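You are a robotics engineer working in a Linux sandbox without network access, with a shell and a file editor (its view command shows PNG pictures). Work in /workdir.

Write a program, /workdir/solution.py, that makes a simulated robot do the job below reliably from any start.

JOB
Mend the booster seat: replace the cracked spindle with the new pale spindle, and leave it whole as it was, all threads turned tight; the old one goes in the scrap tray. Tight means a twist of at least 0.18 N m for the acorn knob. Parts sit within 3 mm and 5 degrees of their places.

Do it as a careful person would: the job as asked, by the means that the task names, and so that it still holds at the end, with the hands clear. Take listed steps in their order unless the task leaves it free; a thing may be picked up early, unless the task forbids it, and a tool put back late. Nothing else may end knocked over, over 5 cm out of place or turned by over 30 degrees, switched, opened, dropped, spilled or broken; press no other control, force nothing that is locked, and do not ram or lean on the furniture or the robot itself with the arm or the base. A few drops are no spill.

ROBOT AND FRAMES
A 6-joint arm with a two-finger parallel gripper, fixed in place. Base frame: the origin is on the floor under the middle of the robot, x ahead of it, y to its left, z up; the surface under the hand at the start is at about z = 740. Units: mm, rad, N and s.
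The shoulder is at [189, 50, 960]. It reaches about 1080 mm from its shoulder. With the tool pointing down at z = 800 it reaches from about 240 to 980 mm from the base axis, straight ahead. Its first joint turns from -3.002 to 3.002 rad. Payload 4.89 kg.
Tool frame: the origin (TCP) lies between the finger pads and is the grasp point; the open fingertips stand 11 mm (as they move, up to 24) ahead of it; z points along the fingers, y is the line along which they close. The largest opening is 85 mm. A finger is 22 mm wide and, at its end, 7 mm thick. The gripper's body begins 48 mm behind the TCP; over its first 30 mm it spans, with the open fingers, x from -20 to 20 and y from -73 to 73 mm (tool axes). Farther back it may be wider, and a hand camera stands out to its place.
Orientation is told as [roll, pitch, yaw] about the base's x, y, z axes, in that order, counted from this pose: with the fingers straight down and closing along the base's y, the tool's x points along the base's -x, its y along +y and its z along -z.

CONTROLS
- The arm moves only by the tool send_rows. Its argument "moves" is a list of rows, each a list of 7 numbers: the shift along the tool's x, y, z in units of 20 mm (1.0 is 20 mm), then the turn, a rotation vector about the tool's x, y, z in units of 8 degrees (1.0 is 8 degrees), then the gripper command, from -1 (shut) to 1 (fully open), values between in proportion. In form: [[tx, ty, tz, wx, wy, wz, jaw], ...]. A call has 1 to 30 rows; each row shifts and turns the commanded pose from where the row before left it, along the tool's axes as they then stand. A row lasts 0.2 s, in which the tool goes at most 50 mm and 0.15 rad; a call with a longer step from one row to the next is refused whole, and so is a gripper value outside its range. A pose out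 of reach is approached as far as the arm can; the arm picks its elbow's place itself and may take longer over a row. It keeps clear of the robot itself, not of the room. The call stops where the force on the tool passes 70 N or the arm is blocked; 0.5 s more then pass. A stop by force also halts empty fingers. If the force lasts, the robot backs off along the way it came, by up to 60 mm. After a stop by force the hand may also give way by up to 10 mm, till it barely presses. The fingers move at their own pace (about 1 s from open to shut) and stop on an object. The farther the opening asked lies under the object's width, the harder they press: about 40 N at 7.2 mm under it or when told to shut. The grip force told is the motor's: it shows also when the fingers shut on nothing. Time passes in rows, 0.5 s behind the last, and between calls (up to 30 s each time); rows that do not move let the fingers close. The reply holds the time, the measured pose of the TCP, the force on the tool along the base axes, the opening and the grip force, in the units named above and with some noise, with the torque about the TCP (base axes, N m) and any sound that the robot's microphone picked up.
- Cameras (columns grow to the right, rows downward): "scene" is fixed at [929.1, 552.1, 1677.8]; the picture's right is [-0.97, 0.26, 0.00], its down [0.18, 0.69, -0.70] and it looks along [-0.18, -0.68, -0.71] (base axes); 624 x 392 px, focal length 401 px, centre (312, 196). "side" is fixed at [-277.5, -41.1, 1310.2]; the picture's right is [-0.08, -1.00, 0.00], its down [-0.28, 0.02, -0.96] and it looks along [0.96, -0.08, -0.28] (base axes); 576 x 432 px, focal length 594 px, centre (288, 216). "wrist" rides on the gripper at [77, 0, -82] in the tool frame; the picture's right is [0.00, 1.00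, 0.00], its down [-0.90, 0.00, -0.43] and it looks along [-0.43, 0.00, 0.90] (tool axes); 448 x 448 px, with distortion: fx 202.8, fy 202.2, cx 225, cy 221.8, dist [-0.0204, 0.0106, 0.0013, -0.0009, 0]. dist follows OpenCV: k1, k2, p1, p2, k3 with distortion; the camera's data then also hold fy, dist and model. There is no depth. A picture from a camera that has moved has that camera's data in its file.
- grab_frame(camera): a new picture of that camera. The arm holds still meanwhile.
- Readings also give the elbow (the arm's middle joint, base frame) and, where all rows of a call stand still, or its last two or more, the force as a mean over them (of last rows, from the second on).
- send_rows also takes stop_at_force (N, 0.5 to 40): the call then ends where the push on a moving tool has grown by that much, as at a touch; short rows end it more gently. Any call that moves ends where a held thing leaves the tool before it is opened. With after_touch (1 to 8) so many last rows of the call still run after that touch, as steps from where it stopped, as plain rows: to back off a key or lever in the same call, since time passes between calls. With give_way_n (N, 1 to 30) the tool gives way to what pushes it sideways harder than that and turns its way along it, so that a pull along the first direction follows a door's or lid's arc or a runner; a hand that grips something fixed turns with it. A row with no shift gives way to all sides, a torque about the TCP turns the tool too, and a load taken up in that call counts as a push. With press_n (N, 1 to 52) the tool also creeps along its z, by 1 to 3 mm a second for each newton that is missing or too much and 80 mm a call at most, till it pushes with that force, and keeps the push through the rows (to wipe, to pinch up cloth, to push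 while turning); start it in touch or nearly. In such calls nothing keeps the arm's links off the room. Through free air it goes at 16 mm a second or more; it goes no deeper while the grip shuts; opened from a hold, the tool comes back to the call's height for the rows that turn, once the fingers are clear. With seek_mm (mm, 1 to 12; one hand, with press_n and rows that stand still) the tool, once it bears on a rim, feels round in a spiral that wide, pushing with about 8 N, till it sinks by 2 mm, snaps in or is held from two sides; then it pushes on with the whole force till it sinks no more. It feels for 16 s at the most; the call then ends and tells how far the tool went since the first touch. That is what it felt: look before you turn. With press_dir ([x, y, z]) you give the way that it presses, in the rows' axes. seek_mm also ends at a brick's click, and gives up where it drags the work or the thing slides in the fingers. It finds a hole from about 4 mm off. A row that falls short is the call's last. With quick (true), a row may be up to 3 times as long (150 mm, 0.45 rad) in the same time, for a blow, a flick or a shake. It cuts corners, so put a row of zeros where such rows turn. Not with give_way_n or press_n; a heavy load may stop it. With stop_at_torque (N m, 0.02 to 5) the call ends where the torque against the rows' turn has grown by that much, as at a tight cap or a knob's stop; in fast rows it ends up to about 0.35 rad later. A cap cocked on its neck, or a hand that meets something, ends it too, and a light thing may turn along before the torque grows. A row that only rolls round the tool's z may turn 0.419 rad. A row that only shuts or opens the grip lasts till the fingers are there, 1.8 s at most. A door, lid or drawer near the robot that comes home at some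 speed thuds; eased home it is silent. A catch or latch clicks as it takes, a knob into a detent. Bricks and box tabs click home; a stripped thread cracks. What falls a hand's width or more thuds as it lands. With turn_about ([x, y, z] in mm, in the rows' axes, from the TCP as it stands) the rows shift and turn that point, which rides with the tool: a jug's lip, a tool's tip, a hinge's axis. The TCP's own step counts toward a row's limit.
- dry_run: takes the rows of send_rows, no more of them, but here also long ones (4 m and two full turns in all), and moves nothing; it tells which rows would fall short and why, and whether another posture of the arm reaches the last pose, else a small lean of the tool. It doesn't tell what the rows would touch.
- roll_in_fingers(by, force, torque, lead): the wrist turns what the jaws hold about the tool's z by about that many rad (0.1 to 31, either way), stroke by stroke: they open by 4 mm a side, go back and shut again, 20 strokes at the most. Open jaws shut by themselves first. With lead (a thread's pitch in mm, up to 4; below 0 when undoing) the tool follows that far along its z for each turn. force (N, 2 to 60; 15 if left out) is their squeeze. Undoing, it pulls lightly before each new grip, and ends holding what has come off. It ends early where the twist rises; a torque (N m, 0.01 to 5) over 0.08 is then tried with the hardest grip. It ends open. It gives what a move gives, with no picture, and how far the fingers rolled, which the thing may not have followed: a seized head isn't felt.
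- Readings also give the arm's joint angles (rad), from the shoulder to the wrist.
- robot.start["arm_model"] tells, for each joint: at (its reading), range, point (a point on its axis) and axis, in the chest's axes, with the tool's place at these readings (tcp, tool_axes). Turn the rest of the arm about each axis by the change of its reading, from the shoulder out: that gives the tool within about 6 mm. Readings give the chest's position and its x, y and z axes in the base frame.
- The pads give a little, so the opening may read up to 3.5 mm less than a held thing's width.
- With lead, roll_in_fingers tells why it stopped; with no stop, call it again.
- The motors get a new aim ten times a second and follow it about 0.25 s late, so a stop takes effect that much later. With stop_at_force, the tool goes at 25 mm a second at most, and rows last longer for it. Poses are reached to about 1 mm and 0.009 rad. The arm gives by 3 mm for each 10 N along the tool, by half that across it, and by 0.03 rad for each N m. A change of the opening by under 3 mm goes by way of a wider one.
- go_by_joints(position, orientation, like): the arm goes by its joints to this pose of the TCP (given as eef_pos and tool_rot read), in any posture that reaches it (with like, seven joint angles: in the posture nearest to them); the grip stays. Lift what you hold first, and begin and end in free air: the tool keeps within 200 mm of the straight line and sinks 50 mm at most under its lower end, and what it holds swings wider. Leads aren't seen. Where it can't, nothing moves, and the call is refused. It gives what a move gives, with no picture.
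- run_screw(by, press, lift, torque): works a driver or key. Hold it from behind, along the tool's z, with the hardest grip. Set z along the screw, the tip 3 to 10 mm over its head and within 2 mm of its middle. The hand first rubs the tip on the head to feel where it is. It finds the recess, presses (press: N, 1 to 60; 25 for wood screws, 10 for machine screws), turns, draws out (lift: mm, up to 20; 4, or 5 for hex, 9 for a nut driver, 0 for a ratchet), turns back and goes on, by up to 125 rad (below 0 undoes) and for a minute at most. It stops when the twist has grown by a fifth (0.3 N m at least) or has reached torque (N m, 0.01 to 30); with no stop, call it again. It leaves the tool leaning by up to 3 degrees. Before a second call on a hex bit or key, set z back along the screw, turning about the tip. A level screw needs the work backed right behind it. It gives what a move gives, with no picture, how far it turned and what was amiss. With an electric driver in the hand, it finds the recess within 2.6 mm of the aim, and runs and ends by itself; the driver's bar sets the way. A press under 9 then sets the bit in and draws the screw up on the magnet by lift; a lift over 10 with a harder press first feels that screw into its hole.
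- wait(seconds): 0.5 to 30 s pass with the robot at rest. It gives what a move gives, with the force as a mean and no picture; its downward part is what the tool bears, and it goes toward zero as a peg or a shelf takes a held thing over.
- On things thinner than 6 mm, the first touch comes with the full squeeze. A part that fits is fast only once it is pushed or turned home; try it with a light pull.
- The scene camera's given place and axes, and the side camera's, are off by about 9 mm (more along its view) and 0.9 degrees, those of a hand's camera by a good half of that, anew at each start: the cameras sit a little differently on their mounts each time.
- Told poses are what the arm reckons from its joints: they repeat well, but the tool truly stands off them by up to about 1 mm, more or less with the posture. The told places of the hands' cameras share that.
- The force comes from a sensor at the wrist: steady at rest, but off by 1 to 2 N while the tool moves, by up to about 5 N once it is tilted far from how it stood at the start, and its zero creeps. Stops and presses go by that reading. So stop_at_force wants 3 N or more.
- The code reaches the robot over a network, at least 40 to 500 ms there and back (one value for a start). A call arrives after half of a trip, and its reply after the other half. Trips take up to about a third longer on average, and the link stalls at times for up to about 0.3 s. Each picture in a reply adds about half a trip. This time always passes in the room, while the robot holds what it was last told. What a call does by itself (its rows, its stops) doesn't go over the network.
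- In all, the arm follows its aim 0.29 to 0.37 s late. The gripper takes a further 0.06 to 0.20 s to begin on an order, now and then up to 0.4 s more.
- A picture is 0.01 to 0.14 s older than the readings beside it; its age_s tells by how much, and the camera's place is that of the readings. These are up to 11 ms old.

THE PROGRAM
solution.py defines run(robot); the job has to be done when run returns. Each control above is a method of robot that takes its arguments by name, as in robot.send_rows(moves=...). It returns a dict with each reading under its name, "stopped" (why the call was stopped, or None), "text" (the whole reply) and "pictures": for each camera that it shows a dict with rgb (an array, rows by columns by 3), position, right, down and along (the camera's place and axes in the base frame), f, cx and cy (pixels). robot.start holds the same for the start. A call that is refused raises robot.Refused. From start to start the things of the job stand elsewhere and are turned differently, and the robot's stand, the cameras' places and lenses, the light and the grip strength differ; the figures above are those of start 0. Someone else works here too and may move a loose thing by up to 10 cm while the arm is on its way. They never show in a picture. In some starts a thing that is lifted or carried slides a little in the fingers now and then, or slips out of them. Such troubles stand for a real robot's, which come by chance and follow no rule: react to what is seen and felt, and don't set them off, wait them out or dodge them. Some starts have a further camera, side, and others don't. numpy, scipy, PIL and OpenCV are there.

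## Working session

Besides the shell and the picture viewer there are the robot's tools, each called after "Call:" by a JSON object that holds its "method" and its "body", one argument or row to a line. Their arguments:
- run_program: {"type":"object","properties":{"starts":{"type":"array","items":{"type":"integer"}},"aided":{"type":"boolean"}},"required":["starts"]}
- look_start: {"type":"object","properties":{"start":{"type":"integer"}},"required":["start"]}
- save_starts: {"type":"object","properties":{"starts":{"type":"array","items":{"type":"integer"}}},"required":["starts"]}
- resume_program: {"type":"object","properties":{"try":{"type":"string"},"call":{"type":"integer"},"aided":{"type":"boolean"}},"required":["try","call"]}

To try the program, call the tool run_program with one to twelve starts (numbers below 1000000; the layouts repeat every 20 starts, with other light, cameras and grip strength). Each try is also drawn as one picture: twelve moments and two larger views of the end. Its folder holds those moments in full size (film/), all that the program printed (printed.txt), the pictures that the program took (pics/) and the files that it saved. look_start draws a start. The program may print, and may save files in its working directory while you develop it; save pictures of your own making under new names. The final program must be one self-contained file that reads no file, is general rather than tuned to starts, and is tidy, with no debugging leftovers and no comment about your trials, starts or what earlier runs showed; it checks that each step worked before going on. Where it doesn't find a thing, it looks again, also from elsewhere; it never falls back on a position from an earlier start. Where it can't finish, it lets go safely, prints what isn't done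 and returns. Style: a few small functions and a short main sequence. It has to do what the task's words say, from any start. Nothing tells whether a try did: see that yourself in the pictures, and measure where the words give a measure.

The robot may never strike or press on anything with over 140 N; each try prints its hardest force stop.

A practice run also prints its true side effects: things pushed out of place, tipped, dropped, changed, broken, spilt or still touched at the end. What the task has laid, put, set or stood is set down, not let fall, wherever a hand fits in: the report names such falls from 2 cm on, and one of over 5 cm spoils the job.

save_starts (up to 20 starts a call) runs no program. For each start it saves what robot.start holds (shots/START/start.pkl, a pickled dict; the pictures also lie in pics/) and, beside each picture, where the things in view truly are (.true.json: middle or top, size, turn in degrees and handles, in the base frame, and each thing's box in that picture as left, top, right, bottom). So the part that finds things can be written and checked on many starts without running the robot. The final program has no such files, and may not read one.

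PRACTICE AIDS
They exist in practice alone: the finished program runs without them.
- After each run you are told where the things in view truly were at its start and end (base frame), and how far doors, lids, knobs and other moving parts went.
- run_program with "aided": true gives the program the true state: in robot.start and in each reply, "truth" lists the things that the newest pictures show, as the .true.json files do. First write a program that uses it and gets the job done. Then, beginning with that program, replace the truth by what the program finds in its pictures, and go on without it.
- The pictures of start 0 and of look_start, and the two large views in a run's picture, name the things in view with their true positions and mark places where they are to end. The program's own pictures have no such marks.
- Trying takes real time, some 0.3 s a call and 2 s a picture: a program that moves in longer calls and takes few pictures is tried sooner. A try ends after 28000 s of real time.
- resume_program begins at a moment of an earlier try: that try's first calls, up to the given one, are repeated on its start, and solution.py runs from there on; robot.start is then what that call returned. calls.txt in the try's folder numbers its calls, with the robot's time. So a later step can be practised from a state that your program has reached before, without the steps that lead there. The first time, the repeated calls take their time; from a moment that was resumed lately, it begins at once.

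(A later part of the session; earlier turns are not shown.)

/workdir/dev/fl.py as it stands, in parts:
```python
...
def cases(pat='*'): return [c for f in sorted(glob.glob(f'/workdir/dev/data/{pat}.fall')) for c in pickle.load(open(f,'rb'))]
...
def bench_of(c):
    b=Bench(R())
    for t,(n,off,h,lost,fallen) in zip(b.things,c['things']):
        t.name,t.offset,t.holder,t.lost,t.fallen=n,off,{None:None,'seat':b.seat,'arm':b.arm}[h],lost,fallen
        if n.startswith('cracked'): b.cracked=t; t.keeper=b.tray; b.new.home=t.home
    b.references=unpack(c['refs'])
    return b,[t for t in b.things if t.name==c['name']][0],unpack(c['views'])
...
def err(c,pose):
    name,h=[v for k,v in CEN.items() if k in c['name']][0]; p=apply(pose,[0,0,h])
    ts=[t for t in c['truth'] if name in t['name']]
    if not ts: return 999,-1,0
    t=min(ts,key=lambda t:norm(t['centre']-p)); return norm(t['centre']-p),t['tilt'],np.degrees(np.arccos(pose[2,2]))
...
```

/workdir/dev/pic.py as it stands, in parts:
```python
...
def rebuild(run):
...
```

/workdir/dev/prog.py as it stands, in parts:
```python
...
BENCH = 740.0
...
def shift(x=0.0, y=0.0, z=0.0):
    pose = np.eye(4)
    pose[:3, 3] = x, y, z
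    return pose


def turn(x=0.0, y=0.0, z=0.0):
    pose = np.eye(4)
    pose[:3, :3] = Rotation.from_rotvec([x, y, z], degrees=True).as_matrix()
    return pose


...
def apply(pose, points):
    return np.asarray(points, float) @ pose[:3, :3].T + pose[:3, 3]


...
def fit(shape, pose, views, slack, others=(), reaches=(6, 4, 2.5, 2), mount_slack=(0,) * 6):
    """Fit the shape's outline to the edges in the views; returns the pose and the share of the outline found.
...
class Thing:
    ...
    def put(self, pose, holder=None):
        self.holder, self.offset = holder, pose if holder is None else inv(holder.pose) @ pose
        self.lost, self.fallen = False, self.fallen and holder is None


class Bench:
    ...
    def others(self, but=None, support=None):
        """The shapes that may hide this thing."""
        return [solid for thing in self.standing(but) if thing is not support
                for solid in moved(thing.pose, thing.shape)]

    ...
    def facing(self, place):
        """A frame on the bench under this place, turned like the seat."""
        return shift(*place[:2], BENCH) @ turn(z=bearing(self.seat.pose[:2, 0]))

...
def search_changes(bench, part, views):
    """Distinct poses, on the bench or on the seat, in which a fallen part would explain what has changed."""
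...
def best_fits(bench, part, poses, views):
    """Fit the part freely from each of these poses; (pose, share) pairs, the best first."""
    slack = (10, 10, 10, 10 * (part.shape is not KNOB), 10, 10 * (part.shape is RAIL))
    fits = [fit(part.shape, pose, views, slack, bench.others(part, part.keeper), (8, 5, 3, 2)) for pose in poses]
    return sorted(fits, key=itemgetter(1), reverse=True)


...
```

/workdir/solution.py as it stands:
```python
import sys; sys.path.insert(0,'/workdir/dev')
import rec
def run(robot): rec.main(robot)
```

```bash
cd /workdir/dev; sed -n 900,1372p prog.py
```

```text
    grid, known = level_grid(seat.pose[:3, 3], 60, step), bench.others()
    images = [view.evidence(bare_wood, known) for view in views]
    bare = cv2.GaussianBlur(plan_view(views, images, grid, BENCH), (0, 0), 1)
    behind_front = (grid - seat.pose[:2, 3]) @ seat.pose[:2, 1] > -225
    room = step * cv2.distanceTransform(np.uint8((bare > 0.55) & behind_front), cv2.DIST_L2, 5)
    room = np.minimum(room, cKDTree([*bench.obstacles()[:, :2], *bench.bad_spots]).query(grid)[0])
    cost = norm(grid - apply(seat.pose, [0, -80, 0])[:2], axis=2) + 0.5 * norm(grid, axis=2)
    spots = []
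    for rest in rests:
        pose = bench.facing((0, 0)) @ rest
        cells = np.rint(apply(pose, surface(part.shape, 30)[0])[:, :2] / step).astype(int)
        least = np.min([np.roll(room, -cell, (0, 1)) for cell in cells], 0)
        fits = (least > 50) & (norm(grid, axis=2) > 400)
        spots += zip((cost - 2 * np.minimum(least, 90))[fits], [shift(*place) @ pose for place in grid[fits]])
    spots = [spot for _, spot in sorted(spots, key=itemgetter(0))]
    for first in range(0, min(len(spots), 1500), 50):
        some = spots[first:first + 50]
        roomy = bench.room([spot @ inv(part.offset) for spot in some], 50) > 20
        if roomy.any():
            return some[roomy.argmax()]
    raise Setback(f"there is no room for the {part.name}")


# ---------------------------------------------------------------- handling parts

# The tool's pose on the part, the part's width there, the length of the way in, and whether the grasp only serves to
# set the part down in a better way.
Grasp = namedtuple("Grasp", "pose width approach interim", defaults=[30, False])

KNOB_GRASP = Grasp(hand(z=32), 28)
RAIL_GRASP = Grasp(hand(z=31, yaw=90), 22, 44)
TOP_GRASP = Grasp(hand(z=135), 12, 42)
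SIDE_GRASP = Grasp(hand(z=115, pitch=60) @ shift(z=-11), 12)
HOPS = ((0, 0), (1.3, 0), (-1.3, 0), (0, 1.3), (0, -1.3), (2.6, 0), (-2.6, 0))


def ways_to_take(part):
    """Grasps for a loose part, the best first, each with the turn about the part's own axis at which it is used."""
    upright, yaws = part.pose[2, 2] > 0.5, (0, 45, -45, 90, -90, 135, -135, 180)
    if part.shape is RAIL and upright:
        return [(RAIL_GRASP._replace(pose=shift(x) @ RAIL_GRASP.pose @ turn(z=flip), interim=x != 0), 0)
                for x in (0, 60, -60) for flip in (0, 180)]
    if part.shape is RAIL:
        return [(Grasp(shift(x, 0, width / 2) @ turn(x=90) @ hand(z=z, yaw=yaw), width, interim=x != 0), 0)
                for x, z, width in ((0, 11, 50), (100, 13, 30), (-100, 13, 30)) for yaw in (90, -90)]
    if part.shape is KNOB:
        aslant = [Grasp(hand(z=17, yaw=yaw, pitch=pitch) @ shift(z=-17), 28, interim=True)
                  for yaw, pitch in ((0, 38), (180, -52), (0, 90), (180, -90))]
        return list(product((KNOB_GRASP, aslant[0]), yaws) if upright else product(aslant, [0]))
    shallow = [Grasp(hand(z=z, yaw=yaw, pitch=pitch) @ shift(z=-depth), 14, interim=pitch != 65)
               for z, yaw, pitch, depth in ((90, 0, 65, 23.5), (70, 0, 93, 18), (70, 180, -93, 18),
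                                            (35, 0, 93, 18), (105, 180, -93, 19))]
    deep = [SIDE_GRASP] if part.colour is red else [TOP_GRASP, SIDE_GRASP]
    return [*product(deep, yaws), *product(shallow, [0])]


def reach_for(bench, part, grasp):
    """Bring the open hand along its z to the grasp, and see that the part is still there."""
    arm, tool = bench.arm, part.pose @ grasp.pose
    arm.move(tool @ shift(z=-grasp.approach - 3))
    arm.move(tool @ shift(z=-grasp.approach))
    require(not arm.feel(tool, 5), f"the fingers met something on their way to the {part.name}")
    found = bench.track(part, [bench.look()], 3)
    miss = as_six(inv(tool) @ part.pose @ grasp.pose)[:3] / ([4, 1, 2] if part.fallen else 1)
    require(found and norm(miss) < 2.5, f"the {part.name} is not between the fingers")


def take(bench, part, grasp):
    """Reach for the part and shut the fingers on it."""
    arm = bench.arm
    if arm.opening != grasp.width + 20:
        arm.grip(grasp.width + 20)
    reach_for(bench, part, grasp)
    arm.grip(0)
    require(abs(arm.width - grasp.width) < 4, f"the fingers did not shut on the {part.name}")
    x, _, z = (inv(arm.pose) @ part.pose @ grasp.pose)[:3, 3]
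    part.put(arm.pose @ shift(x, 0, z) @ inv(grasp.pose), arm)


def lift(bench, height, force):
    """Draw the held part straight up; returns whether it came."""
    stuck = bench.arm.feel(shift(z=height) @ bench.arm.pose, force)
    bench.check_hold()
    return not stuck


def draw_out(bench, height, holder):
    """Lift the held part out of its place, or leave it there if it sticks."""
    part, tool = bench.held, bench.arm.pose
    if not lift(bench, height, 8 if holder else 12):
        bench.arm.feel(tool, 8)
        part.put(holder.pose @ part.home if holder else part.pose, holder)
        raise Setback(f"the {part.name} does not come out")


def lower(bench, goal, gap, force=4):
    """Lower the held part onto the goal pose from gap above it; returns how high above it the part stopped."""
    part = bench.held
    tool = goal @ inv(part.offset)
    for height in (gap + 5, gap + 2, gap):
        bench.arm.move(shift(z=height) @ tool)
    bench.arm.feel(shift(z=-10) @ tool, force)
    bench.check_hold()
    note("lowered", part, (part.pose - goal)[2, 3], part.pose, [])
    return (part.pose - goal)[2, 3]


def mate(bench, part, gap, force, low, high):
    """Lower the held part into its place until it stops between these heights; from a rim, try a little to the side.

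    A knob is given its first turn at once, which lets it settle on its stud. The rail, once it is over the studs, is
    pressed harder, so that the tapers of posts and spindles guide it.
    """
    arm, seat = bench.arm, bench.seat
    for x, y in HOPS:
        goal = shift(*apply(turn(z=lean_and_yaw(arm.pose)[1]), [x, y, 0])) @ seat.pose @ part.home
        if part.shape is KNOB:
            goal = goal @ turn(z=bearing(part.pose[:2, 0]) - bearing(goal[:2, 0]))
        height = lower(bench, goal, gap, force)
        if part.shape is KNOB and height > low:
            arm.spin(STROKE, press_n=3)
        if part.shape is RAIL and 2 < height < 32:
            arm.feel(shift(z=-height - 6) @ arm.pose, 14)
        found = bench.track(seat, [bench.look()], 2)
        height = (part.pose - goal)[2, 3]
        note("mate", part, height, None, [])
        if low < height < high:
            return
        if part.shape is KNOB:
            arm.spin(-STROKE / 2 - arm.roll, -1)
        lift(bench, gap + 5 - height, 15)
        require(found, "the seat is not where it was")
    raise Setback(f"the {part.name} does not go into its place")


def release(bench, pose, holder, clearance, retreat=50):
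    """Let go of the held part, which rests at the pose, and draw the hand back."""
    arm = bench.arm
    bench.held.put(pose, holder)
    arm.grip(round(arm.width) + clearance)
    arm.move(arm.pose @ shift(z=-retreat))


def park(bench, part):
    """Set the held part down on the bench, upright if it can stand and the grasp allows it."""
    pitch = np.degrees(np.arccos(np.clip(-part.offset[2, 2], -1, 1)))
    yaws = (0, -45, -85) if part.shape is RAIL else (0,) if pitch < 20 else (0, 90, -90)
    lies = part.shape is SPINDLE or pitch > 70
    lying = resting(part.shape, 92.7 if part.shape is SPINDLE else 90)
    spot = free_spot(bench, part, turned(0, np.subtract(yaws, 180), lying) if lies else turned(0, yaws))
    bench.look(shift(z=30) @ spot @ inv(part.offset))
    if abs(lower(bench, spot, 12)) > 9:
        bench.bad_spots.append(spot[:2, 3])
        raise Setback(f"the {part.name} did not come down on the bench")
    release(bench, spot, None, 20)
    part.fallen = lies


def pick_up(bench, part):
    """Take a loose part from the side that leaves the hand most room; returns the grasp."""
    if not part.fallen:
        bench.arm.grip(60)
        locate(bench, part)
    ways = ways_to_take(part)
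    tools, openings = zip(*[(part.pose @ turn(z=yaw) @ grasp.pose, grasp.width + 20) for grasp, yaw in ways])
    grasp, yaw = ways[bench.roomiest(tools, openings, part)]
    opening = grasp.width + 20
    part.put(part.pose @ turn(z=yaw))
    hovers = [part.pose @ grasp.pose @ shift(z=-grasp.approach - 30)]
    if grasp is TOP_GRASP:
        sides = [hovers[0] @ turn(z=angle) for angle in (90, -90)]
        hovers.insert(0, sides[bench.roomiest(sides, opening, part)])
    bench.arm.grip(opening)
    bench.sight(part, *hovers)
    take(bench, part, grasp)
    draw_out(bench, 22, None)
    return grasp


def fetch(bench, part):
    """Get the part into the hand as it is needed on the seat, setting it down in between where it lies badly."""
    for _ in range(3):
        if bench.held is part:
            park(bench, part)
        if not pick_up(bench, part).interim:
            return
    raise Setback(f"the {part.name} cannot be taken in the right way")


def back_off(bench):
    """Get clear of whatever the hand may touch."""
    arm = bench.arm
    arm.grip(arm.opening)
    with suppress(Setback):
        bench.check_hold()
    if bench.held:
        arm.feel(shift(z=40) @ arm.pose, 10)
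    else:
        arm.grip(max(arm.opening, min(round(arm.width) + 14, 85)))
        arm.feel(arm.pose @ shift(z=-50), 10)


def let_go(bench):
    """Set down what the hand still holds, and get clear."""
    arm, part = bench.arm, bench.held
    with suppress(*bench.setbacks):
        back_off(bench)
        if bench.held is bench.new and -part.offset[2, 2] > 0.9:
            bench.travel(shift(z=40) @ bench.stand.pose @ inv(part.offset))
        elif bench.held:
            park(bench, part)
    if bench.held:
        arm.feel(shift(z=BENCH - arm.pose[2, 3]) @ arm.pose)
        part.put(part.pose)
        back_off(bench)


# ---------------------------------------------------------------- the knobs' threads

def regrip_knob(bench, knob, height, roll, opening):
    """Open, turn the wrist back to this angle, centre it on the post at this height above the knob's place, shut."""
    arm = bench.arm
    arm.grip(38)
    arm.spin(roll - arm.roll)
    place = bench.seat.pose @ shift(z=height) @ knob.home @ KNOB_GRASP.pose
    tool = shift(*place[:3, 3]) @ turn(z=lean_and_yaw(arm.pose)[1]) @ turn(y=180)
    miss = as_six(inv(arm.pose) @ tool)
    if norm(miss[:3]) > 0.8 or norm(miss[3:]) > 0.6:
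        arm.send([miss])
    arm.grip(opening)
    if abs(arm.width - KNOB_GRASP.width) > 4:
        bench.lose(knob)
        raise Setback(f"the fingers did not shut on the {knob.name}")


def unscrew(bench, knob):
    """Turn the knob off its post, and end holding it."""
    arm = bench.arm
    arm.grip(38)
    bench.sight(knob, knob.pose @ hand(0, 20, 80))
    reach_for(bench, knob, KNOB_GRASP._replace(approach=26))
    for stroke in range(16):
        free = (stroke + 1) * STROKE_LEAD > THREAD_LENGTH
        regrip_knob(bench, knob, min(stroke * STROKE_LEAD, THREAD_LENGTH), STROKE / 2, 0 if free or not stroke else 23)
        arm.spin(-STROKE, -STROKE_LEAD)
        if free:
            knob.put(arm.pose @ inv(KNOB_GRASP.pose), arm)
            if lift(bench, 12, 4):
                arm.spin(-arm.roll, -6)
                return
            knob.put(bench.seat.pose @ knob.home, bench.seat)
    raise Setback(f"the {knob.name} does not come off")


def tighten(bench, knob):
    """Turn a started knob down; it has to go the thread's length and then hold the twist without giving."""
    arm, angle = bench.arm, STROKE
    for stroke in range(1, 6):
        regrip_knob(bench, knob, THREAD_LENGTH - stroke * STROKE_LEAD, -STROKE / 2, 23)
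        stopped = arm.spin(STROKE, press_n=3, stop_at_torque=0.25)
        angle += arm.roll + STROKE / 2
        if stopped:
            break
    regrip_knob(bench, knob, 0, 0, 23)
    for _ in range(4):
        arm.reading, arm.opening = bench.robot.roll_in_fingers(by=15, force=15, torque=TIGHT, lead=1), 42
        rolled = np.degrees(arm.reading.get("fingers rolled", 0))
        angle += rolled
        tight = "torque" in (arm.reading["stopped"] or "") and rolled < 10
        if tight:
            break
    note("turns", knob, angle / 360, None, [])
    require(tight and angle / 360 > THREAD_LENGTH - 2, f"the {knob.name} does not run home")
    arm.move(arm.pose @ shift(z=-30))


# ---------------------------------------------------------------- the steps of the job

def survey(bench):
    seat, loose = bench.seat, (bench.tray, bench.new)
    views = measure_seat(bench)
    bench.cracked = find_crack(bench, views[2])
    bench.cracked.name, bench.cracked.keeper, bench.new.home = "cracked spindle", bench.tray, bench.cracked.home
    bench.overviews = views[:1]
    for radius, places in ((400, [(-250, -110), (200, -130), (370, -110)]), (600, [(250, 30), (-250, 30)])):
        bench.overviews += [bench.look(seat.pose @ hand(x, y, 380)) for x, y in places]
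        if all(find(bench, thing, bench.overviews, seat.pose[:2, 3], radius) for thing in loose):
            break
    else:
        raise Setback("the tray and the new spindle were not both found")
    bench.references = bench.overviews[::-1] + views[1:]


def set_aside(bench, part, take_off):
    """Put a part of the seat on the bench; also one that has fallen on the seat or leans on it."""
    if part.holder is bench.seat:
        take_off(bench, part)
    elif part.holder is None and part.middle[2] > BENCH + 40:
        pick_up(bench, part)
    if bench.held is part:
        park(bench, part)


def take_off_knobs(bench):
    for knob in bench.knobs:
        set_aside(bench, knob, unscrew)


def lift_rail(bench, rail):
    bench.arm.grip(60)
    bench.sight(rail, rail.pose @ RAIL_GRASP.pose @ shift(z=-73))
    take(bench, rail, RAIL_GRASP)
    draw_out(bench, 80, bench.seat)
    bench.sight(bench.seat, None)


def take_off_rail(bench):
    set_aside(bench, bench.rail, lift_rail)


def pull_cracked_spindle(bench):
    arm, seat, spindle = bench.arm, bench.seat, bench.cracked
    arm.grip(60)
    bench.sight(spindle, spindle.pose @ shift(y=-70) @ SIDE_GRASP.pose)
    take(bench, spindle, SIDE_GRASP)
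    draw_out(bench, 32, seat)
    arm.move(seat.pose @ shift(y=-70) @ inv(seat.pose) @ arm.pose)


def lay_in_tray(bench, spindle):
    """Lay the held spindle along the tray, foot first."""
    arm, tray = bench.arm, bench.tray
    locate(bench, tray)
    foot_down = turn(x=-80) @ shift(z=-SPINDLE_LENGTH / 2) @ inv(spindle.offset)
    tools = [shift(0, lean / 4, TRAY_FLOOR + 12) @ turn(x=lean) @ turn(z=yaw) @ foot_down
             for lean in (0, 15, -15, 30, -30) for yaw in (90, -90)]
    tool = tools[bench.roomiest([tray.pose @ tool for tool in tools], 24, tray)]
    bench.sight(tray, tray.pose @ shift(z=65) @ tool)
    arm.move(tray.pose @ shift(z=30) @ tool)
    arm.feel(tray.pose @ shift(z=-15) @ tool, 3)
    bench.check_hold()
    bench.sight(tray, None)
    release(bench, spindle.pose, None, 12, 60)


def in_tray(bench):
    """Whether the picture shows a spindle's worth of dark wood inside the tray."""
    tray, step = bench.tray, 2
    bench.travel(pulled_in(bench.facing(tray.pose[:3, 3]) @ hand(0, -40, 230)))
    bench.arm.grip(85)
    view = bench.look()
    require(bench.track(tray, [view]), "the tray is not where it was")
    grid = np.dstack(np.meshgrid(np.arange(-92, 93, step), np.arange(-42, 43, step))) @ tray.pose[:2, :2].T
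    wood = plan_view([view], [view.evidence(red)], grid + tray.pose[:2, 3], BENCH + TRAY_FLOOR + 8) > 0.5
    note("in tray", None, wood.sum() * step ** 2, None, [])
    return wood.sum() * step ** 2 > 900


def scrap_cracked_spindle(bench):
    spindle = bench.cracked
    if spindle.holder is bench.seat:
        pull_cracked_spindle(bench)
    elif bench.held is not spindle:
        if in_tray(bench):
            return
        pick_up(bench, spindle)
    lay_in_tray(bench, spindle)
    if not in_tray(bench):
        bench.lose(spindle)
        raise Setback("the cracked spindle is not in the tray")


def insert_new_spindle(bench):
    seat, spindle = bench.seat, bench.new
    if spindle.holder is seat:
        return
    if bench.held is not spindle:
        fetch(bench, spindle)
    bench.travel(seat.pose @ shift(0, -60, 45) @ spindle.home @ inv(spindle.offset))
    bench.arm.move(seat.pose @ shift(z=34) @ spindle.home @ inv(spindle.offset))
    bench.sight(seat, None)
    mate(bench, spindle, 26, 4, -5, 11)
    release(bench, seat.pose @ spindle.home, seat, 15)


def bring_over_posts(bench, rail):
    seat = bench.seat
    bench.sight(seat, seat.pose @ shift(0, -45, 76) @ rail.home @ inv(rail.offset))
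    bench.arm.move(seat.pose @ shift(z=70) @ rail.home @ inv(rail.offset))
    bench.sight(seat, None)


def put_on_rail(bench):
    """A rail that was taken lying flat is only threaded on the posts, and then taken again from above."""
    seat, rail = bench.seat, bench.rail
    if rail.holder is None:
        fetch(bench, rail)
    if bench.held is rail and rail.offset[2, 2] > -0.5:
        bring_over_posts(bench, rail)
        require(lower(bench, seat.pose @ shift(z=36) @ rail.home, 10, 5) < -5, "the rail does not go onto the posts")
        release(bench, seat.pose @ rail.home, seat, 34)
    if rail.holder is seat:
        lift_rail(bench, rail)
    bring_over_posts(bench, rail)
    mate(bench, rail, 46, 5, -3, 3)
    release(bench, seat.pose @ rail.home, seat, 22)


def screw_on(bench, knob):
    arm, seat = bench.arm, bench.seat
    if knob.holder is seat:
        unscrew(bench, knob)
    fetch(bench, knob)
    views = [bench.look(seat.pose @ shift(z=30) @ knob.home @ inv(knob.offset))]
    arm.spin(-STROKE / 2 - arm.roll)
    require(bench.track(seat, views + [bench.look()]), "the seat is not where it was")
    mate(bench, knob, STUD_LENGTH + 3.5, 3, THREAD_LENGTH - 3.5, THREAD_LENGTH + 2.5)
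    knob.put(seat.pose @ knob.home, seat)
    tighten(bench, knob)


def screw_on_left_knob(bench):
    screw_on(bench, bench.knobs[1])


def screw_on_right_knob(bench):
    screw_on(bench, bench.knobs[0])


def check_the_seat(bench):
    """See from two sides that each part sits in its place, and take the hand well away."""
    seat = bench.seat
    bench.arm.grip(85)
    views = [bench.look(seat.pose @ hand(x, -110, 300, 0, 35)) for x in (60, -60)]
    require(bench.track(seat, views), "the seat is not where it was")
    for part in bench.things:
        if part.holder is seat:
            slack = (0, 0, 0, 2, 2, 0) if part.shape is SPINDLE else (0, 0, 4, 0, 0, 0)
            pose, share = fit(part.shape, part.pose, views, slack, bench.others(part))
            miss = as_six(inv(part.pose) @ pose)
            note("inspect", part, share, pose, views, miss)
            require(share > 0.35 and miss[2] < 3 and norm(miss[3:]) < 5, f"the {part.name} is not in its place")
    bench.travel(pulled_in(seat.pose @ hand(0, -150, 400)))


def attempt(bench, step):
    """Do a step; after a setback get clear, find again what was lost, and go on with it."""
    for number in range(TRIES):
        try:
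            if number:
                bench.seat.lost |= bool(bench.arm.reading["stopped"] and bench.overviews)
                back_off(bench)
            for thing in bench.things:
                if thing.lost:
                    locate(bench, thing)
            step(bench)
            return True
        except bench.setbacks as setback:
            print(f"{step.__name__}: {setback}")
    return False


def run(robot):
    bench = Bench(robot)
    steps = [survey, take_off_knobs, take_off_rail, scrap_cracked_spindle, insert_new_spindle, put_on_rail,
             screw_on_left_knob, screw_on_right_knob, check_the_seat]
    while steps and attempt(bench, steps[0]):
        steps.pop(0)
    if steps:
        let_go(bench)
        print("Not done:", ", ".join(step.__name__.replace("_", " ") for step in steps))
    else:
        print("The seat is mended and the cracked spindle lies in the tray.")
```

```bash
cd /workdir/dev; cat calls.py; cat drops.sh; cat go.sh; cat build.py; cat ../runs/032_start64/printed.txt; ls ../runs | tail -20; grep -n "press_n" ../runs/032_start64/calls.txt | cut -c1-200 | head -30
```

```text
import sys,rec
from tools import *
L=rec.load(sys.argv[1]); T=chair_true(int(sys.argv[1].split('start')[1]))
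for i in range(int(sys.argv[2]),min(len(L),int(sys.argv[3])+1)):
    n,k,r=L[i]
    if 'eef_pos' not in r: print(i,n); continue
    P=inv(T)@tool(r); l,y=lean_and_yaw(P)
    print(i,n[:4],{a[-6:]:b for a,b in k.items() if a!='moves'},len(k.get('moves',[])),r['time_s'],P[:3,3].round(1),'yaw %.0f lean %.0f'%(y-90,norm(l)),r['force'],r['width'],(r.get('stopped') or '')[:50])
#!/bin/bash
# drops.sh 'python list of plans'
rm -rf /workdir/dev/claims; mkdir /workdir/dev/claims
cat > /workdir/solution.py <<F
import sys; sys.path.insert(0,'/workdir/dev')
import rec
def run(robot): rec.main(robot,plans=$1)
F
#!/bin/bash
# go.sh [run upto [stop]] : write the development wrapper
if [ -z "$1" ]; then A=""; else A=",'$1',$2,${3:-None}"; fi
cat > /workdir/solution.py <<E
import sys; sys.path.insert(0,'/workdir/dev')
import rec
def run(robot): rec.main(robot$A)
E
# build.py : prog.py without its note() lines -> ../solution.py
import re
s=open('/workdir/dev/prog.py').read()
s=s.replace('def note(*args):\n    pass\n\n\n','')
s=re.sub(r'^ *note\(.*\)\n','',s,flags=re.M)
assert 'note(' not in s
compile(s,'solution.py','exec'); open('/workdir/solution.py','w').write(s); print(s.count('\n'),'lines, longest',max(map(len,s.split('\n'))))
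screw_on_right_knob: the seat is not where it was
The seat is mended and the cracked spindle lies in the tray.
029_start59
029_start60
029_start61
029_start62
029_start63
032_start64
032_start65
032_start66
032_start67
032_start68
032_start69
032_start70
032_start71
032_start72
032_start73
032_start74
032_start75
033_start64
033_start65
033_start71
```

```bash
cd /workdir/dev; cat rec.py; cat t18.py; cat fl.py; cat t25.py; cat pic.py; cat h2.py; ls data | head -50
```

```text
"""Development harness: records calls, replays an earlier try, compares estimates with the truth."""
import pickle,json,os,sys,time,traceback,zlib
import numpy as np,cv2
import prog
from prog import *
np.set_printoptions(precision=1,suppress=True,linewidth=170)
class End(BaseException): pass
class Rec:
    def __init__(s,robot,replay=None,upto=0,stop=None,out='log.pkl'):
        s.robot=robot; s.old=replay or []; s.upto=upto; s.stop=stop; s.n=0; s.truth=[]; s.f=open(out,'wb') if out else None
        s.start=s.old[0][2] if s.old else robot.start; s.save('start',{},s.start); s.t0=time.time(); s.time=0
        s.notes=open('notes.txt','w') if out else None
        s.Refused=getattr(robot,'Refused',ValueError)
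    said=0
    def say(s,*a):
        s.said+=1
        if s.said<8: print(*a)
        if s.notes: print(*a,file=s.notes)
    def save(s,name,k,r):
        if s.f: pickle.dump((name,k,r),s.f); s.f.flush()
    def __getattr__(s,name):
        def call(**k):
            if s.stop and s.n>=s.stop: raise End
            s.n+=1
            if s.n<=s.upto:
                if s.old[s.n][0]!=name: print('REPLAY MISMATCH at',s.n,name,s.old[s.n][0]); raise End
                r=s.old[s.n][2]
            elif s.robot is None: raise End
            else: r=getattr(s.robot,name)(**k)
            s.save(name,k,r); s.time=r.get('time_s',s.time)
            if r.get('truth') and r.get('pictures'): s.truth=r['truth']
            if s.n>s.upto or s.robot is None:
                extra=[l for l in r['text'].split('\n') if any(w in l for w in ('reach','leant','stops so far','left the','slid','slip'))and not l.startswith(('truth','{','['))]
                if (r.get('stopped') and not any(w in r['stopped'] for w in('changed by as much','torque asked'))) or extra: s.say(' #',s.n,(r.get('stopped') or '')[14:60],[e[:50] for e in extra if not e.startswith('stopped')])
            return r
        return call
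def load(run):
    out=[]
    with open(f'/workdir/runs/{run}/log.pkl','rb') as f:
        try:
            while True: out.append(pickle.load(f))
        except EOFError: return out
CEN={'knob':('acorn',17.5),'rail':('comb rail',25),'spindle':('spindle',75.5),'tray':('scrap',4),'seat':('booster',0)}
def make_note(rec,hook=None):
    def note(tag,thing,share,pose,views,*more):
        nm=thing.name if thing else ''; key=[k for k in CEN if k in nm]; err=''
        if key and rec.truth and views:
            name,h=CEN[key[0]]; c=apply(pose,[0,-79 if key[0]=='seat' else 0,120.5 if key[0]=='seat' else h])
            ts=[t for t in rec.truth if name in t['name'] and 'stand' not in t['name']]
            if ts:
                t=min(ts,key=lambda t:norm(np.array(t.get('centre',t.get('top')))-c)); e=c-t.get('centre',t.get('top'))
                err=f"err {turn(z=135)[:3,:3]@e} tilt {t.get('tilt')}"
                if key[0] in('rail','seat','tray'): err+=' dyaw %.1f'%((bearing(pose[:2,0])-t['yaw']+90)%180-90)
        if tag.startswith('hold'): more=(as_six(inv(thing.holder.pose)@pose@inv(thing.offset))[[0,2,4]],)
        if rec.n>=rec.upto or rec.robot is None: print(rec.n,'%.0fs'%rec.time,tag,nm,'%.2f'%share,err,*more,file=rec.notes or sys.stdout,flush=True)
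        if hook: hook(rec,tag,thing,share,pose,views)
    return note
class Dropper:
    """Practice only: opens the fingers part of the way through a carry, behind the program's back."""
    def __init__(s,rec,plan):
        s.rec=rec; s.plan=dict(plan); s.carry=-1; s.part=None; s.k=0; s.seen={}; s.bench=None; s.key=None
    def __getattr__(s,n): return getattr(s.rec,n)
    def send_rows(s,moves,**k):
        b=s.bench; part=b.held if b else None
        if part is not s.part:
            s.part=part; s.k=0.0
            if part:
                late=b.new.holder is b.seat
                s.key=part.name.split()[0]+('2' if late else '1')
        if part and s.key in s.plan and not k.get('press_n'):
            for i,m in enumerate(moves):
                s.k+=20*norm(m[:3])
                if s.k>s.plan[s.key]:
                    del s.plan[s.key]
                    s.rec.send_rows(moves=moves[:i+1],**k)
                    s.rec.send_rows(moves=[[0]*6+[min(1,(b.arm.width+12)/42.5-1)]])
                    r=dict(s.rec.send_rows(moves=[[0]*6+[-1]])); r['stopped']='the held thing left the tool'
                    P=inv(b.seat.pose)@b.arm.pose; print(' DROP',s.key,'call',s.rec.n,apply(inv(b.seat.pose),r['eef_pos']).round()); return r
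        return s.rec.send_rows(moves=moves,**k)
def claim(plans):
    for i,p in enumerate(plans):
        try: os.mkdir(f'/workdir/dev/claims/{i}'); return p
        except FileExistsError: pass
    return {}
def main(robot,run=None,upto=0,stop=None,hook=None,out='log.pkl',plans=None):
    if plans: robot.start['plan']=claim(plans)
    rec=Rec(robot,load(run) if run else None,upto,stop,out); prog.note=make_note(rec,hook)
    rob=rec
    if rec.start.get('plan'):
        rob=Dropper(rec,rec.start['plan']); init=prog.Bench.__init__; print('plan',rec.start['plan'])
        def keep(s,r): init(s,r); rob.bench=s
        prog.Bench.__init__=keep
    try: prog.run(rob)
    except End: pass
    except Exception: traceback.print_exc(file=sys.stdout)
    print('calls',rec.n,'real %.0f'%(time.time()-rec.t0))
from fl import *
import warnings; warnings.simplefilter('ignore')
from multiprocessing import Pool
C=cases(sys.argv[1] if len(sys.argv)>1 else '*')
def one(i):
    c=C[i]; b,p,vs=bench_of(c); n=len(b.references); t0=time.time(); it=iter(vs[:n]+(vs[n:] or vs[:2])); N={}
    b.arm.grip=lambda w:0; b.look=lambda pose=None:next(it); b.aloft=lambda p:p
    prog.note=lambda tag,th,share,pose,views,*a:N.__setitem__(tag,(share,pose) if views else a[0])
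    ok=find_fallen(b,p); s='%-7s %d %-5s %2.0fs'%(c['run'][4:],c['n'],c['name'][:5],time.time()-t0)
    s+=''.join('  %s %.2f e%.0f tilt %d/%.0f'%(k,N[k][0],*err(c,N[k][1])) for k in('changed','fallen'))+(' HOME' if p.holder else '' if ok else ' LOST')
    if ok and not p.holder:
        ways=ways_to_take(p); tools,op=zip(*[(p.pose@turn(z=yaw)@g.pose,g.width+20) for g,yaw in ways]); r=np.minimum(b.room(tools,op,p),20); s+='  room %.0f at %d/%d'%(r.max(),r.argmax(),len(r))
    return s,p.pose
if __name__=='__main__':
    cv2.setNumThreads(1)
    with Pool(2) as P: out=P.map(one,range(len(C)),1)
    print('\n'.join(o[0] for o in out)); pickle.dump(out,open('data/t18.pk','wb'))
from tools import *
import prog,copy
class R: start={'eef_pos':[0,0,0],'tool_rot':[0,0,0],'width':85}
def cases(pat='*'): return [c for f in sorted(glob.glob(f'/workdir/dev/data/{pat}.fall')) for c in pickle.load(open(f,'rb'))]
def unpack(vs):
    vs=[copy.copy(v) for v in vs]
    for v in vs: v.rgb=np.float32(v.rgb); v.mount=v.mount.copy()
    return vs
def bench_of(c):
    b=Bench(R())
    for t,(n,off,h,lost,fallen) in zip(b.things,c['things']):
        t.name,t.offset,t.holder,t.lost,t.fallen=n,off,{None:None,'seat':b.seat,'arm':b.arm}[h],lost,fallen
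        if n.startswith('cracked'): b.cracked=t; t.keeper=b.tray; b.new.home=t.home
    b.references=unpack(c['refs'])
    return b,[t for t in b.things if t.name==c['name']][0],unpack(c['views'])
CEN={'knob':('acorn',17.5),'rail':('comb rail',25),'new':('pale spindle',75.5),'cracked':('cracked',75.5)}
def err(c,pose):
    name,h=[v for k,v in CEN.items() if k in c['name']][0]; p=apply(pose,[0,0,h])
    ts=[t for t in c['truth'] if name in t['name']]
    if not ts: return 999,-1,0
    t=min(ts,key=lambda t:norm(t['centre']-p)); return norm(t['centre']-p),t['tilt'],np.degrees(np.arccos(pose[2,2]))
def heat(v,im,s=1):
    base=cv2.cvtColor(np.uint8(v.rgb),cv2.COLOR_RGB2BGR).astype(np.float32)*.55
    base[np.isnan(im)]=base[np.isnan(im)]*.5+[70,0,0]
    base[...,1]+=np.nan_to_num(im)*160
    return cv2.resize(base.clip(0,255).astype(np.uint8),None,fx=s,fy=s)
from pic import *
cases={'032_start71':dict(rail=(451,-627,140),knobs=[(430,-436),(769,-106)],part='cracked',true=(632,-245,822)),
       '032_start65':dict(rail=(416,-552,140),knobs=[(415,-430),(494,-349)],part='new',true=(909,-316,748))}
ims=[]
for run,c in cases.items():
    b,P,view=rebuild(run); T=b.seat.pose
    b.rail.put(shift(*c['rail'][:2],BENCH)@turn(z=c['rail'][2]))
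    for k,xy in zip(b.knobs,c['knobs']): k.put(shift(*xy,BENCH))
    if c['part']=='new': b.cracked.put(b.tray.pose@shift(0,0,4)@turn(z=90)@resting(SPINDLE,93))
    part=getattr(b,c['part'])
    i=next(i for i in range(12,len(P)) if norm(view(P[i][1]).tool-b.references[0].tool)<3)
    print(run,[n for n,_ in P[i-3:]])
    queue=[view(p) for _,p in P[i:i+10]]; allv=list(queue); b.look=lambda pose=None: queue.pop(0); b.arm.grip=lambda w:None
    part.put(b.facing(apply(T,[-21,-70,0]))); part.lost=part.fallen=True
    def note(tag,thing,share,pose,views,*more):
        print(' ',tag,'%.2f'%share,*([] if pose is None else [apply(inv(T)@pose,[0,0,75]),'axis',(inv(T)@pose)[:3,2]]),*more)
    prog.note=note; print(' true',apply(inv(T),c['true']))
    find_fallen(b,part)
    ways=ways_to_take(part); tools,ops=zip(*[(part.pose@turn(z=y)@g.pose,g.width+20) for g,y in ways]); print(b.room(tools,ops,part))
    ims+=[crop(v,moved(part.pose,part.shape),size=300,pad=2.2) for v in (allv[3],allv[5],allv[8],allv[9])]
    pickle.dump((b.seat.pose,[(t.name,t.pose) for t in b.things]),open(f'data/{run}.things','wb'))
sheet(ims,4)
"""Rebuild a Bench from the pictures of a try that has no log."""
from tools import *
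import prog,rec,os
r0=rec.load('033_start65')[0][2]; p0=r0['pictures']['wrist']
def cam(p):
    T=shift(*p['position']); T[:3,:3]=Rotation.from_matrix(np.c_[p['right'],p['down'],p['along']]).as_matrix(); return T
def pics(run):
    out=[]
    for f in sorted(glob.glob(f'/workdir/runs/{run}/pics/*_wrist.png')):
        p=json.load(open(f[:-3]+'json')); p['rgb']=cv2.imread(f)[:,:,::-1].copy(); out.append((int(os.path.basename(f)[:3]),p))
    return out
class R:
    Refused=KeyError; start=r0
def rebuild(run):
    P=pics(run); C=inv(shift(*P[0][1]['position'])); n=int(run.split('start')[1])
    st=pickle.load(open(f'/workdir/shots/{n%20}/start.pkl','rb')); X=inv(cam(P[0][1]))@tool(st)
    if norm(X[:3,3]-(inv(cam(p0))@tool(r0))[:3,3])>6: X=inv(cam(p0))@tool(r0)
    b=Bench(R())
    def view(p,w=85): T=cam(p)@X; return View(p,b.mount,T,moved(T,hand_shape(w)))
    vs=[view(p) for _,p in P[1:9]]
    b.seat.put(chair_true(n)); pose,q=fit(b.assembly(b.seat),b.seat.pose,vs[:1],(20,20,0,0,0,5),(),(14,10,6,3),MOUNT_SLACK); b.seat.put(pose)
    pose,q=fit_with_mount(b,vs[:5]); b.seat.put(pose)
    b.cracked=b.spindles[1]; b.cracked.name,b.cracked.keeper,b.new.home="cracked spindle",b.tray,b.cracked.home
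    b.overviews=vs[:1]+vs[5:8]
    for t in (b.tray,b.new): assert find(b,t,b.overviews,b.seat.pose[:2,3],400)
    b.references=b.overviews[::-1]+vs[1:5]
    return b,P,view
# h2.py run... : replay and keep, for each search for a fallen part, the bench's state and the views -> data/RUN.fall
import rec,prog,io,contextlib,sys,copy
from tools import *
B=[]; init=prog.Bench.__init__
def keep(s,r): init(s,r); B.append(s)
prog.Bench.__init__=keep
def pack(v,memo):
    w=copy.copy(v); w.rgb=memo.setdefault(id(v.rgb),(v.rgb,np.uint8(v.rgb.round())))[1]; w.mount=v.mount.copy(); w.blind=list(v.blind); return w
for run in sys.argv[1:]:
    out=[]; memo={}; L=rec.load(run); seen=set()
    falls=[i for i,(n,k,r) in enumerate(L) if n=='send_rows' and r['width']<1 and L[i-1][2].get('width',0)>5]
    def hook(r,tag,thing,share,pose,views):
        if tag not in('changed','fallen'): return
        b=B[-1]; key=max([f for f in falls if f<r.n],default=0)
        if tag=='fallen' and out and out[-1]['n']>r.n-12 and len(out[-1]['views'])==len(b.references): out[-1]['views']=[pack(v,memo) for v in views]
        if tag=='changed' and key not in seen:
            seen.add(key)
            truth={}
            for j in range(key,r.n+1):
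                for t in (L[j][2].get('truth') or []) if L[j][2].get('pictures') else []: truth[t['name'],tuple(np.round(np.array(t.get('centre',t.get('top')))/15))]=t
            out.append(dict(n=r.n,run=run,name=thing.name,views=[pack(v,memo) for v in views],refs=[pack(v,memo) for v in b.references],truth=list(truth.values()),
               things=[(t.name,t.offset,'arm' if t.holder is b.arm else t.holder and t.holder.name,t.lost,t.fallen) for t in b.things]))
        if tag=='fallen' and key==falls[-1]: raise rec.End
    with contextlib.redirect_stdout(io.StringIO()) as o: rec.main(None,run,len(L)-1,None,hook,None)
    print(run,len(out),'MISMATCH' in o.getvalue(),flush=True); pickle.dump(out,open(f'data/{run}.fall','wb'))
021_start12.pkl
021_start3.pkl
021_start4.pkl
021_start5.pkl
021_start6.pkl
021_start7.pkl
022_start0.pkl
022_start10.pkl
022_start11.pkl
022_start13.pkl
022_start14.pkl
022_start15.pkl
022_start16.pkl
022_start17.pkl
022_start18.pkl
022_start7.pkl
022_start8.pkl
022_start9.pkl
023_start14.pkl
023_start15.pkl
023_start18.pkl
023_start19.pkl
023_start21.pkl
023_start22.pkl
023_start23.pkl
023_start24.pkl
023_start25.pkl
023_start26.pkl
023_start27.pkl
023_start28.pkl
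024_start0.pkl
024_start10.pkl
024_start11.pkl
024_start13.pkl
024_start17.pkl
024_start2.pkl
024_start3.pkl
024_start4.pkl
024_start5.pkl
024_start6.pkl
024_start7.pkl
024_start8.pkl
025_start0.fall
025_start10.fall
025_start11.fall
025_start13.fall
025_start17.fall
025_start2.fall
025_start3.fall
025_start4.fall
```

```bash
cd /workdir/dev; ls data | sed -n '50,$p' | tr '\n' ' '; cat tools.py | head -60; export OMP_NUM_THREADS=1; time python3 t25.py 2>&1 | tail -20
```

```text
025_start4.fall 025_start5.fall 025_start6.fall 025_start7.fall 025_start8.fall 032_start65.things 032_start71.things falls.pk t18.pk two.pk import pickle,json,glob,sys,time
import numpy as np,cv2
np.set_printoptions(precision=2,suppress=True,linewidth=180)
import prog as V
from prog import *
six=as_six
def tool(r):
    T=shift(*r['eef_pos']); T[:3,:3]=Rotation.from_euler('xyz',r['tool_rot']).as_matrix()@np.diag([-1.,1,-1]); return T
def loadviews(run,mount):
    log=pickle.load(open(f'/workdir/runs/{run}/log.pkl','rb'))
    return [View(g["pictures"]["wrist"],mount,tool(r),moved(tool(r),hand_shape(r['width']))) for r,g in log if 'wrist' in g['pictures']],[g.get('truth') for r,g in log if 'wrist' in g['pictures']]
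def truth(n): return {t['name']:t for f in glob.glob(f'/workdir/shots/{n%20}/pics/*.true.json') for t in json.load(open(f))['things']}
def chair_true(n):
    T=json.load(open(f'/workdir/shots/{n%20}/pics/000_scene.true.json'))['things']
    c=np.mean([t['centre'][:2] for t in T if t['name'] in('dark spindle','cracked spindle','comb rail','acorn knob')],0)
    return shift(*c,740)@turn(z=-135)
def chair_shape(sockets=SOCKETS,rail=True,knobs=POSTS):
    s=list(V.SEAT)
    for x in sockets: s+=moved(shift(x,0,SOCKET_FLOOR),V.SPINDLE)
    if rail: s+=moved(shift(z=RAIL_BOTTOM),V.RAIL)
    for x in knobs: s+=moved(shift(x,0,KNOB_BOTTOM),V.KNOB)
    return s
def draw(view,shape,s=2,others=(),hand=True,gam=1):
    im=cv2.resize((255*(view.rgb[:,:,::-1]/255)**gam).astype(np.uint8),None,fx=s,fy=s,interpolation=cv2.INTER_CUBIC)
    def dot(p,c): cv2.circle(im,tuple(np.round(((p+.5)*s-.5)*8).astype(int)),7,c,-1,cv2.LINE_AA,3)
    if hand and view.blind:
        p,_=outline(view.blind,view.pose[:3,3],.015)
        for q in view.project(p[~hidden(p+(view.pose[:3,3]-p)*.01,view.pose[:3,3],view.blind)]):
            if abs(q).max()<2000: dot(q,(255,0,255))
    if len(shape):
        p,n=visible_outline(view,shape,others)
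        if len(p):
            px=view.project(p); o,c=edge_offsets(view,px,n,2)
            for q,oo,cc in zip(px,o,c): dot(q,(0,255,0) if abs(oo)<.8 and cc>4 else (255,128,0))
    return im
def sheet(ims,cols,name='m'):
    ims=list(ims); H=max(i.shape[0] for i in ims);W=max(i.shape[1] for i in ims)
    ims=[cv2.copyMakeBorder(i,0,H-i.shape[0],0,W-i.shape[1],0) for i in ims]
    while len(ims)%cols: ims.append(np.zeros_like(ims[0]))
    cv2.imwrite(f'/workdir/v/{name}.png',np.vstack([np.hstack(ims[r:r+cols]) for r in range(0,len(ims),cols)]))
MS=(5,5,8,.7,.7,.7)
def calibrated(n):
    m=np.zeros(6); vs,tr=loadviews(f'012_start{n}',m); T=chair_true(n)
    T,q=fit(chair_shape(),T,vs[:1],(20,20,0,0,0,5),reaches=(10,6,3),mount_slack=MS)
    T,q=fit(chair_shape(),T,vs[:5],(20,20,2,0,0,5),reaches=(10,6,4,2.5,2),mount_slack=MS)
    return vs,T,m,q
def data(pat='*'):
    out=[]
    for f in sorted(glob.glob(f'/workdir/dev/data/{pat}.pkl')):
        for d in pickle.load(open(f,'rb')):
            d['run']=f.split('/')[-1][:-4]
            for v in d['views']:
                if v.rgb.dtype==np.uint8: v.rgb=v.rgb.view(U8)
            out.append(d)
    return out
class U8(np.ndarray): pass
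def views_of(d):
    import copy
    vs=[copy.copy(v) for v in d['views']]
    for v in vs: v.rgb=np.asarray(v.rgb,np.float32); v.mount=v.mount.copy()
032_start71 [189, 195, 206, 209, 211, 213, 215, 217, 220, 222, 224, 226, 229, 233, 240, 246, 252, 259]
 true [ -23.7 -148.1   81.6]
  changed 0.67 [-44.7  23.2  72.5] axis [ 1.  0. -0.]
  fallen 0.74 [-47.3  23.   72.7] axis [ 1.  0. -0.]
[-19.5 -17.6 -99.  -99.  -99.  -99.  -99.  -99.  -21.4 -24.  -24.  -24.7  -9.4]
  find 0.59 0.92 [-409.7  -70.6   74.6] axis [-0.  0.  1.]
  find 0.62 0.87 [179.8 -11.4  84.6] axis [-0.  0.  1.]
032_start65 [238, 242, 253, 257, 259, 261, 263, 265, 267, 269, 272, 274, 276]
 true [-68.7 148.1   7. ]
  changed 0.68 [-70.4 145.9  11.8] axis [-0.1  1.   0. ]
  fallen 0.67 [-70.3 145.8  11.9] axis [-0.1  1.   0. ]
[-99.  -99.  -99.  -99.  -99.  -99.  -99.  -99.  -99.  -99.  -99.  -99.  -99.  -99.  -99.  -99.  -99.  -29.3 -99.  -35.9 -99. ]
real	0m31.276s
user	0m31.082s
sys	0m0.246s
```

```bash
cd /workdir/dev; cat > t27.py <<'E'
# candidates of fallen-part searches: share, share in the references, error
from pic import *
import fl,warnings; warnings.simplefilter('ignore')
from multiprocessing import Pool
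def case71():
    run='032_start71'; c=dict(rail=(451,-627,140),knobs=[(430,-436),(769,-106)],part='cracked',true=(632,-245,822))
    b,P,view=rebuild(run); T=b.seat.pose
    b.rail.put(shift(*c['rail'][:2],BENCH)@turn(z=c['rail'][2]))
    for k,xy in zip(b.knobs,c['knobs']): k.put(shift(*xy,BENCH))
    part=b.cracked
    i=next(i for i in range(12,len(P)) if norm(view(P[i][1]).tool-b.references[0].tool)<3)
    vs=[view(p) for _,p in P[i:i+10]]
    part.put(b.facing(apply(T,[-21,-70,0]))); part.lost=part.fallen=True
    import copy
    def pack(v): w=copy.copy(v); w.rgb=np.uint8(v.rgb.round()); w.mount=v.mount.copy(); return w
    d=dict(n=200,run=run,name=part.name,views=[pack(v) for v in vs[:8]],refs=[pack(v) for v in b.references],truth=[dict(name='cracked spindle',centre=np.array(c['true']),tilt=90)],
      things=[(t.name,t.offset,'arm' if t.holder is b.arm else t.holder and t.holder.name,t.lost,t.fallen) for t in b.things])
    pickle.dump([d],open('data/032_start71.fall','wb'))
if not os.path.exists('data/032_start71.fall'): case71()
C=fl.cases('032*')
for c in C:
    b,p,vs=fl.bench_of(c); vs=vs[:len(b.references)]; T=b.seat.pose
    poses=search_changes(b,p,vs); home=T@p.home
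    for k,pose in enumerate(poses+[shift(z=4)@home]):
        f,share=best_fits(b,p,[pose],vs)[0]
        old=fit(p.shape,f,b.references,(.1,0,0,0,0,0),b.others(p,p.keeper),(2,))[1]
        print(k,'start',apply(inv(T)@pose,[0,0,75]).round(),'e%.0f'%fl.err(c,pose)[0],'->',apply(inv(T)@f,[0,0,75]).round(),'e%.0f share %.2f old %.2f'%(fl.err(c,f)[0],share,old))
E
OMP_NUM_THREADS=1 python3 t27.py
```

```text
Traceback (most recent call last):
  File "/workdir/dev/t27.py", line 22, in <module>
    b,p,vs=fl.bench_of(c); vs=vs[:len(b.references)]; T=b.seat.pose
           ~~~~~~~~~~~^^^
  File "/workdir/dev/fl.py", line 10, in bench_of
    b=Bench(R())
  File "/workdir/dev/prog.py", line 579, in __init__
    self.setbacks = Setback, robot.Refused, ValueError, IndexError  # the last two: a picture that gives no fit
                             ^^^^^^^^^^^^^
AttributeError: 'R' object has no attribute 'Refused'
```

```bash
cd /workdir/dev; sed -i "s/^class R: start=/class R: Refused=KeyError; start=/" fl.py; OMP_NUM_THREADS=1 python3 t27.py
```

```text
0 start [ -22. -193.   81.] e45 -> [ -26. -191.   79.] e44 share 0.50 old 0.17
1 start [ -20. -146.   81.] e5 -> [ -22. -147.   81.] e2 share 0.58 old 0.09
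2 start [ -20. -122.   81.] e26 -> [ -22. -123.   82.] e25 share 0.46 old 0.05
3 start [ -20. -112.   81.] e37 -> [ -23. -116.   83.] e33 share 0.55 old 0.08
4 start [ -29. -214.   63.] e68 -> [ -34. -216.   54.] e74 share 0.40 old 0.35
5 start [ -28. -216.   81.] e68 -> [ -30. -222.   79.] e74 share 0.50 old 0.22
6 start [ -14. -151.   97.] e19 -> [ -22. -146.   88.] e8 share 0.51 old 0.08
7 start [-37.  19.  81.] e168 -> [-42.  23.  73.] e172 share 0.65 old 0.35
8 start [-23.  -1. 102.] e149 -> [-19.  -2. 100.] e148 share 0.37 old 0.32
9 start [ -22. -114.   81.] e34 -> [ -21. -120.   84.] e29 share 0.39 old 0.08
10 start [-43.  19.  81.] e168 -> [-45.  23.  73.] e173 share 0.67 old 0.42
11 start [ 8. 19. 81.] e170 -> [-4. 25. 64.] e175 share 0.57 old 0.50
12 start [  8.  13. 137.] e173 -> [  7.  14. 139.] e175 share 0.41 old 0.24
13 start [ -28. -114.   81.] e34 -> [ -31. -109.   86.] e40 share 0.28 old 0.08
14 start [  -8. -162.  120.] e43 -> [ -13. -165.  114.] e38 share 0.33 old 0.15
15 start [-18.  -6.  81.] e142 -> [-21.  -5.  88.] e143 share 0.36 old 0.30
16 start [-21.   0. 139.] e159 -> [-18.  -3. 142.] e157 share 0.27 old 0.36
```

```bash
cd /workdir/dev; export OMP_NUM_THREADS=1
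mkdir -p /tmp/h9 /tmp/h12; for f in rec.py tools.py h2.py; do cp $f /tmp/h9/; cp $f /tmp/h12/; done; cp prog_v9.py /tmp/h9/prog.py; cp prog_v12.py /tmp/h12/prog.py
sed -i "s#f'data/#f'/workdir/dev/data/#" /tmp/h9/h2.py /tmp/h12/h2.py
R=$(ls ../runs | grep ^027_); echo $R
(cd /tmp/h9; timeout 560 python3 h2.py $(echo $R | cut -d' ' -f1-7) > a.out 2>&1) &
(cd /tmp/h12; timeout 100 python3 h2.py 033_start64 > /tmp/h9/c.out 2>&1; cd /tmp/h9;  timeout 460 python3 h2.py $(echo $R | cut -d' ' -f8-12) > b.out 2>&1) ; wait; cat /tmp/h9/*.out | tail -20; df -h /workdir | tail -1
```

```text
027_start0 027_start11 027_start13 027_start17 027_start2 027_start3 027_start32 027_start34 027_start4 027_start6 027_start7 027_start9
027_start0 1 False
027_start11 1 False
027_start13 1 False
027_start17 1 False
027_start2 0 False
027_start3 1 False
027_start32 1 False
027_start34 1 False
027_start4 1 False
027_start6 1 False
027_start7 1 False
027_start9 1 False
033_start64 1 False
/dev/vda        252G  9.6G   72G  12% /
```

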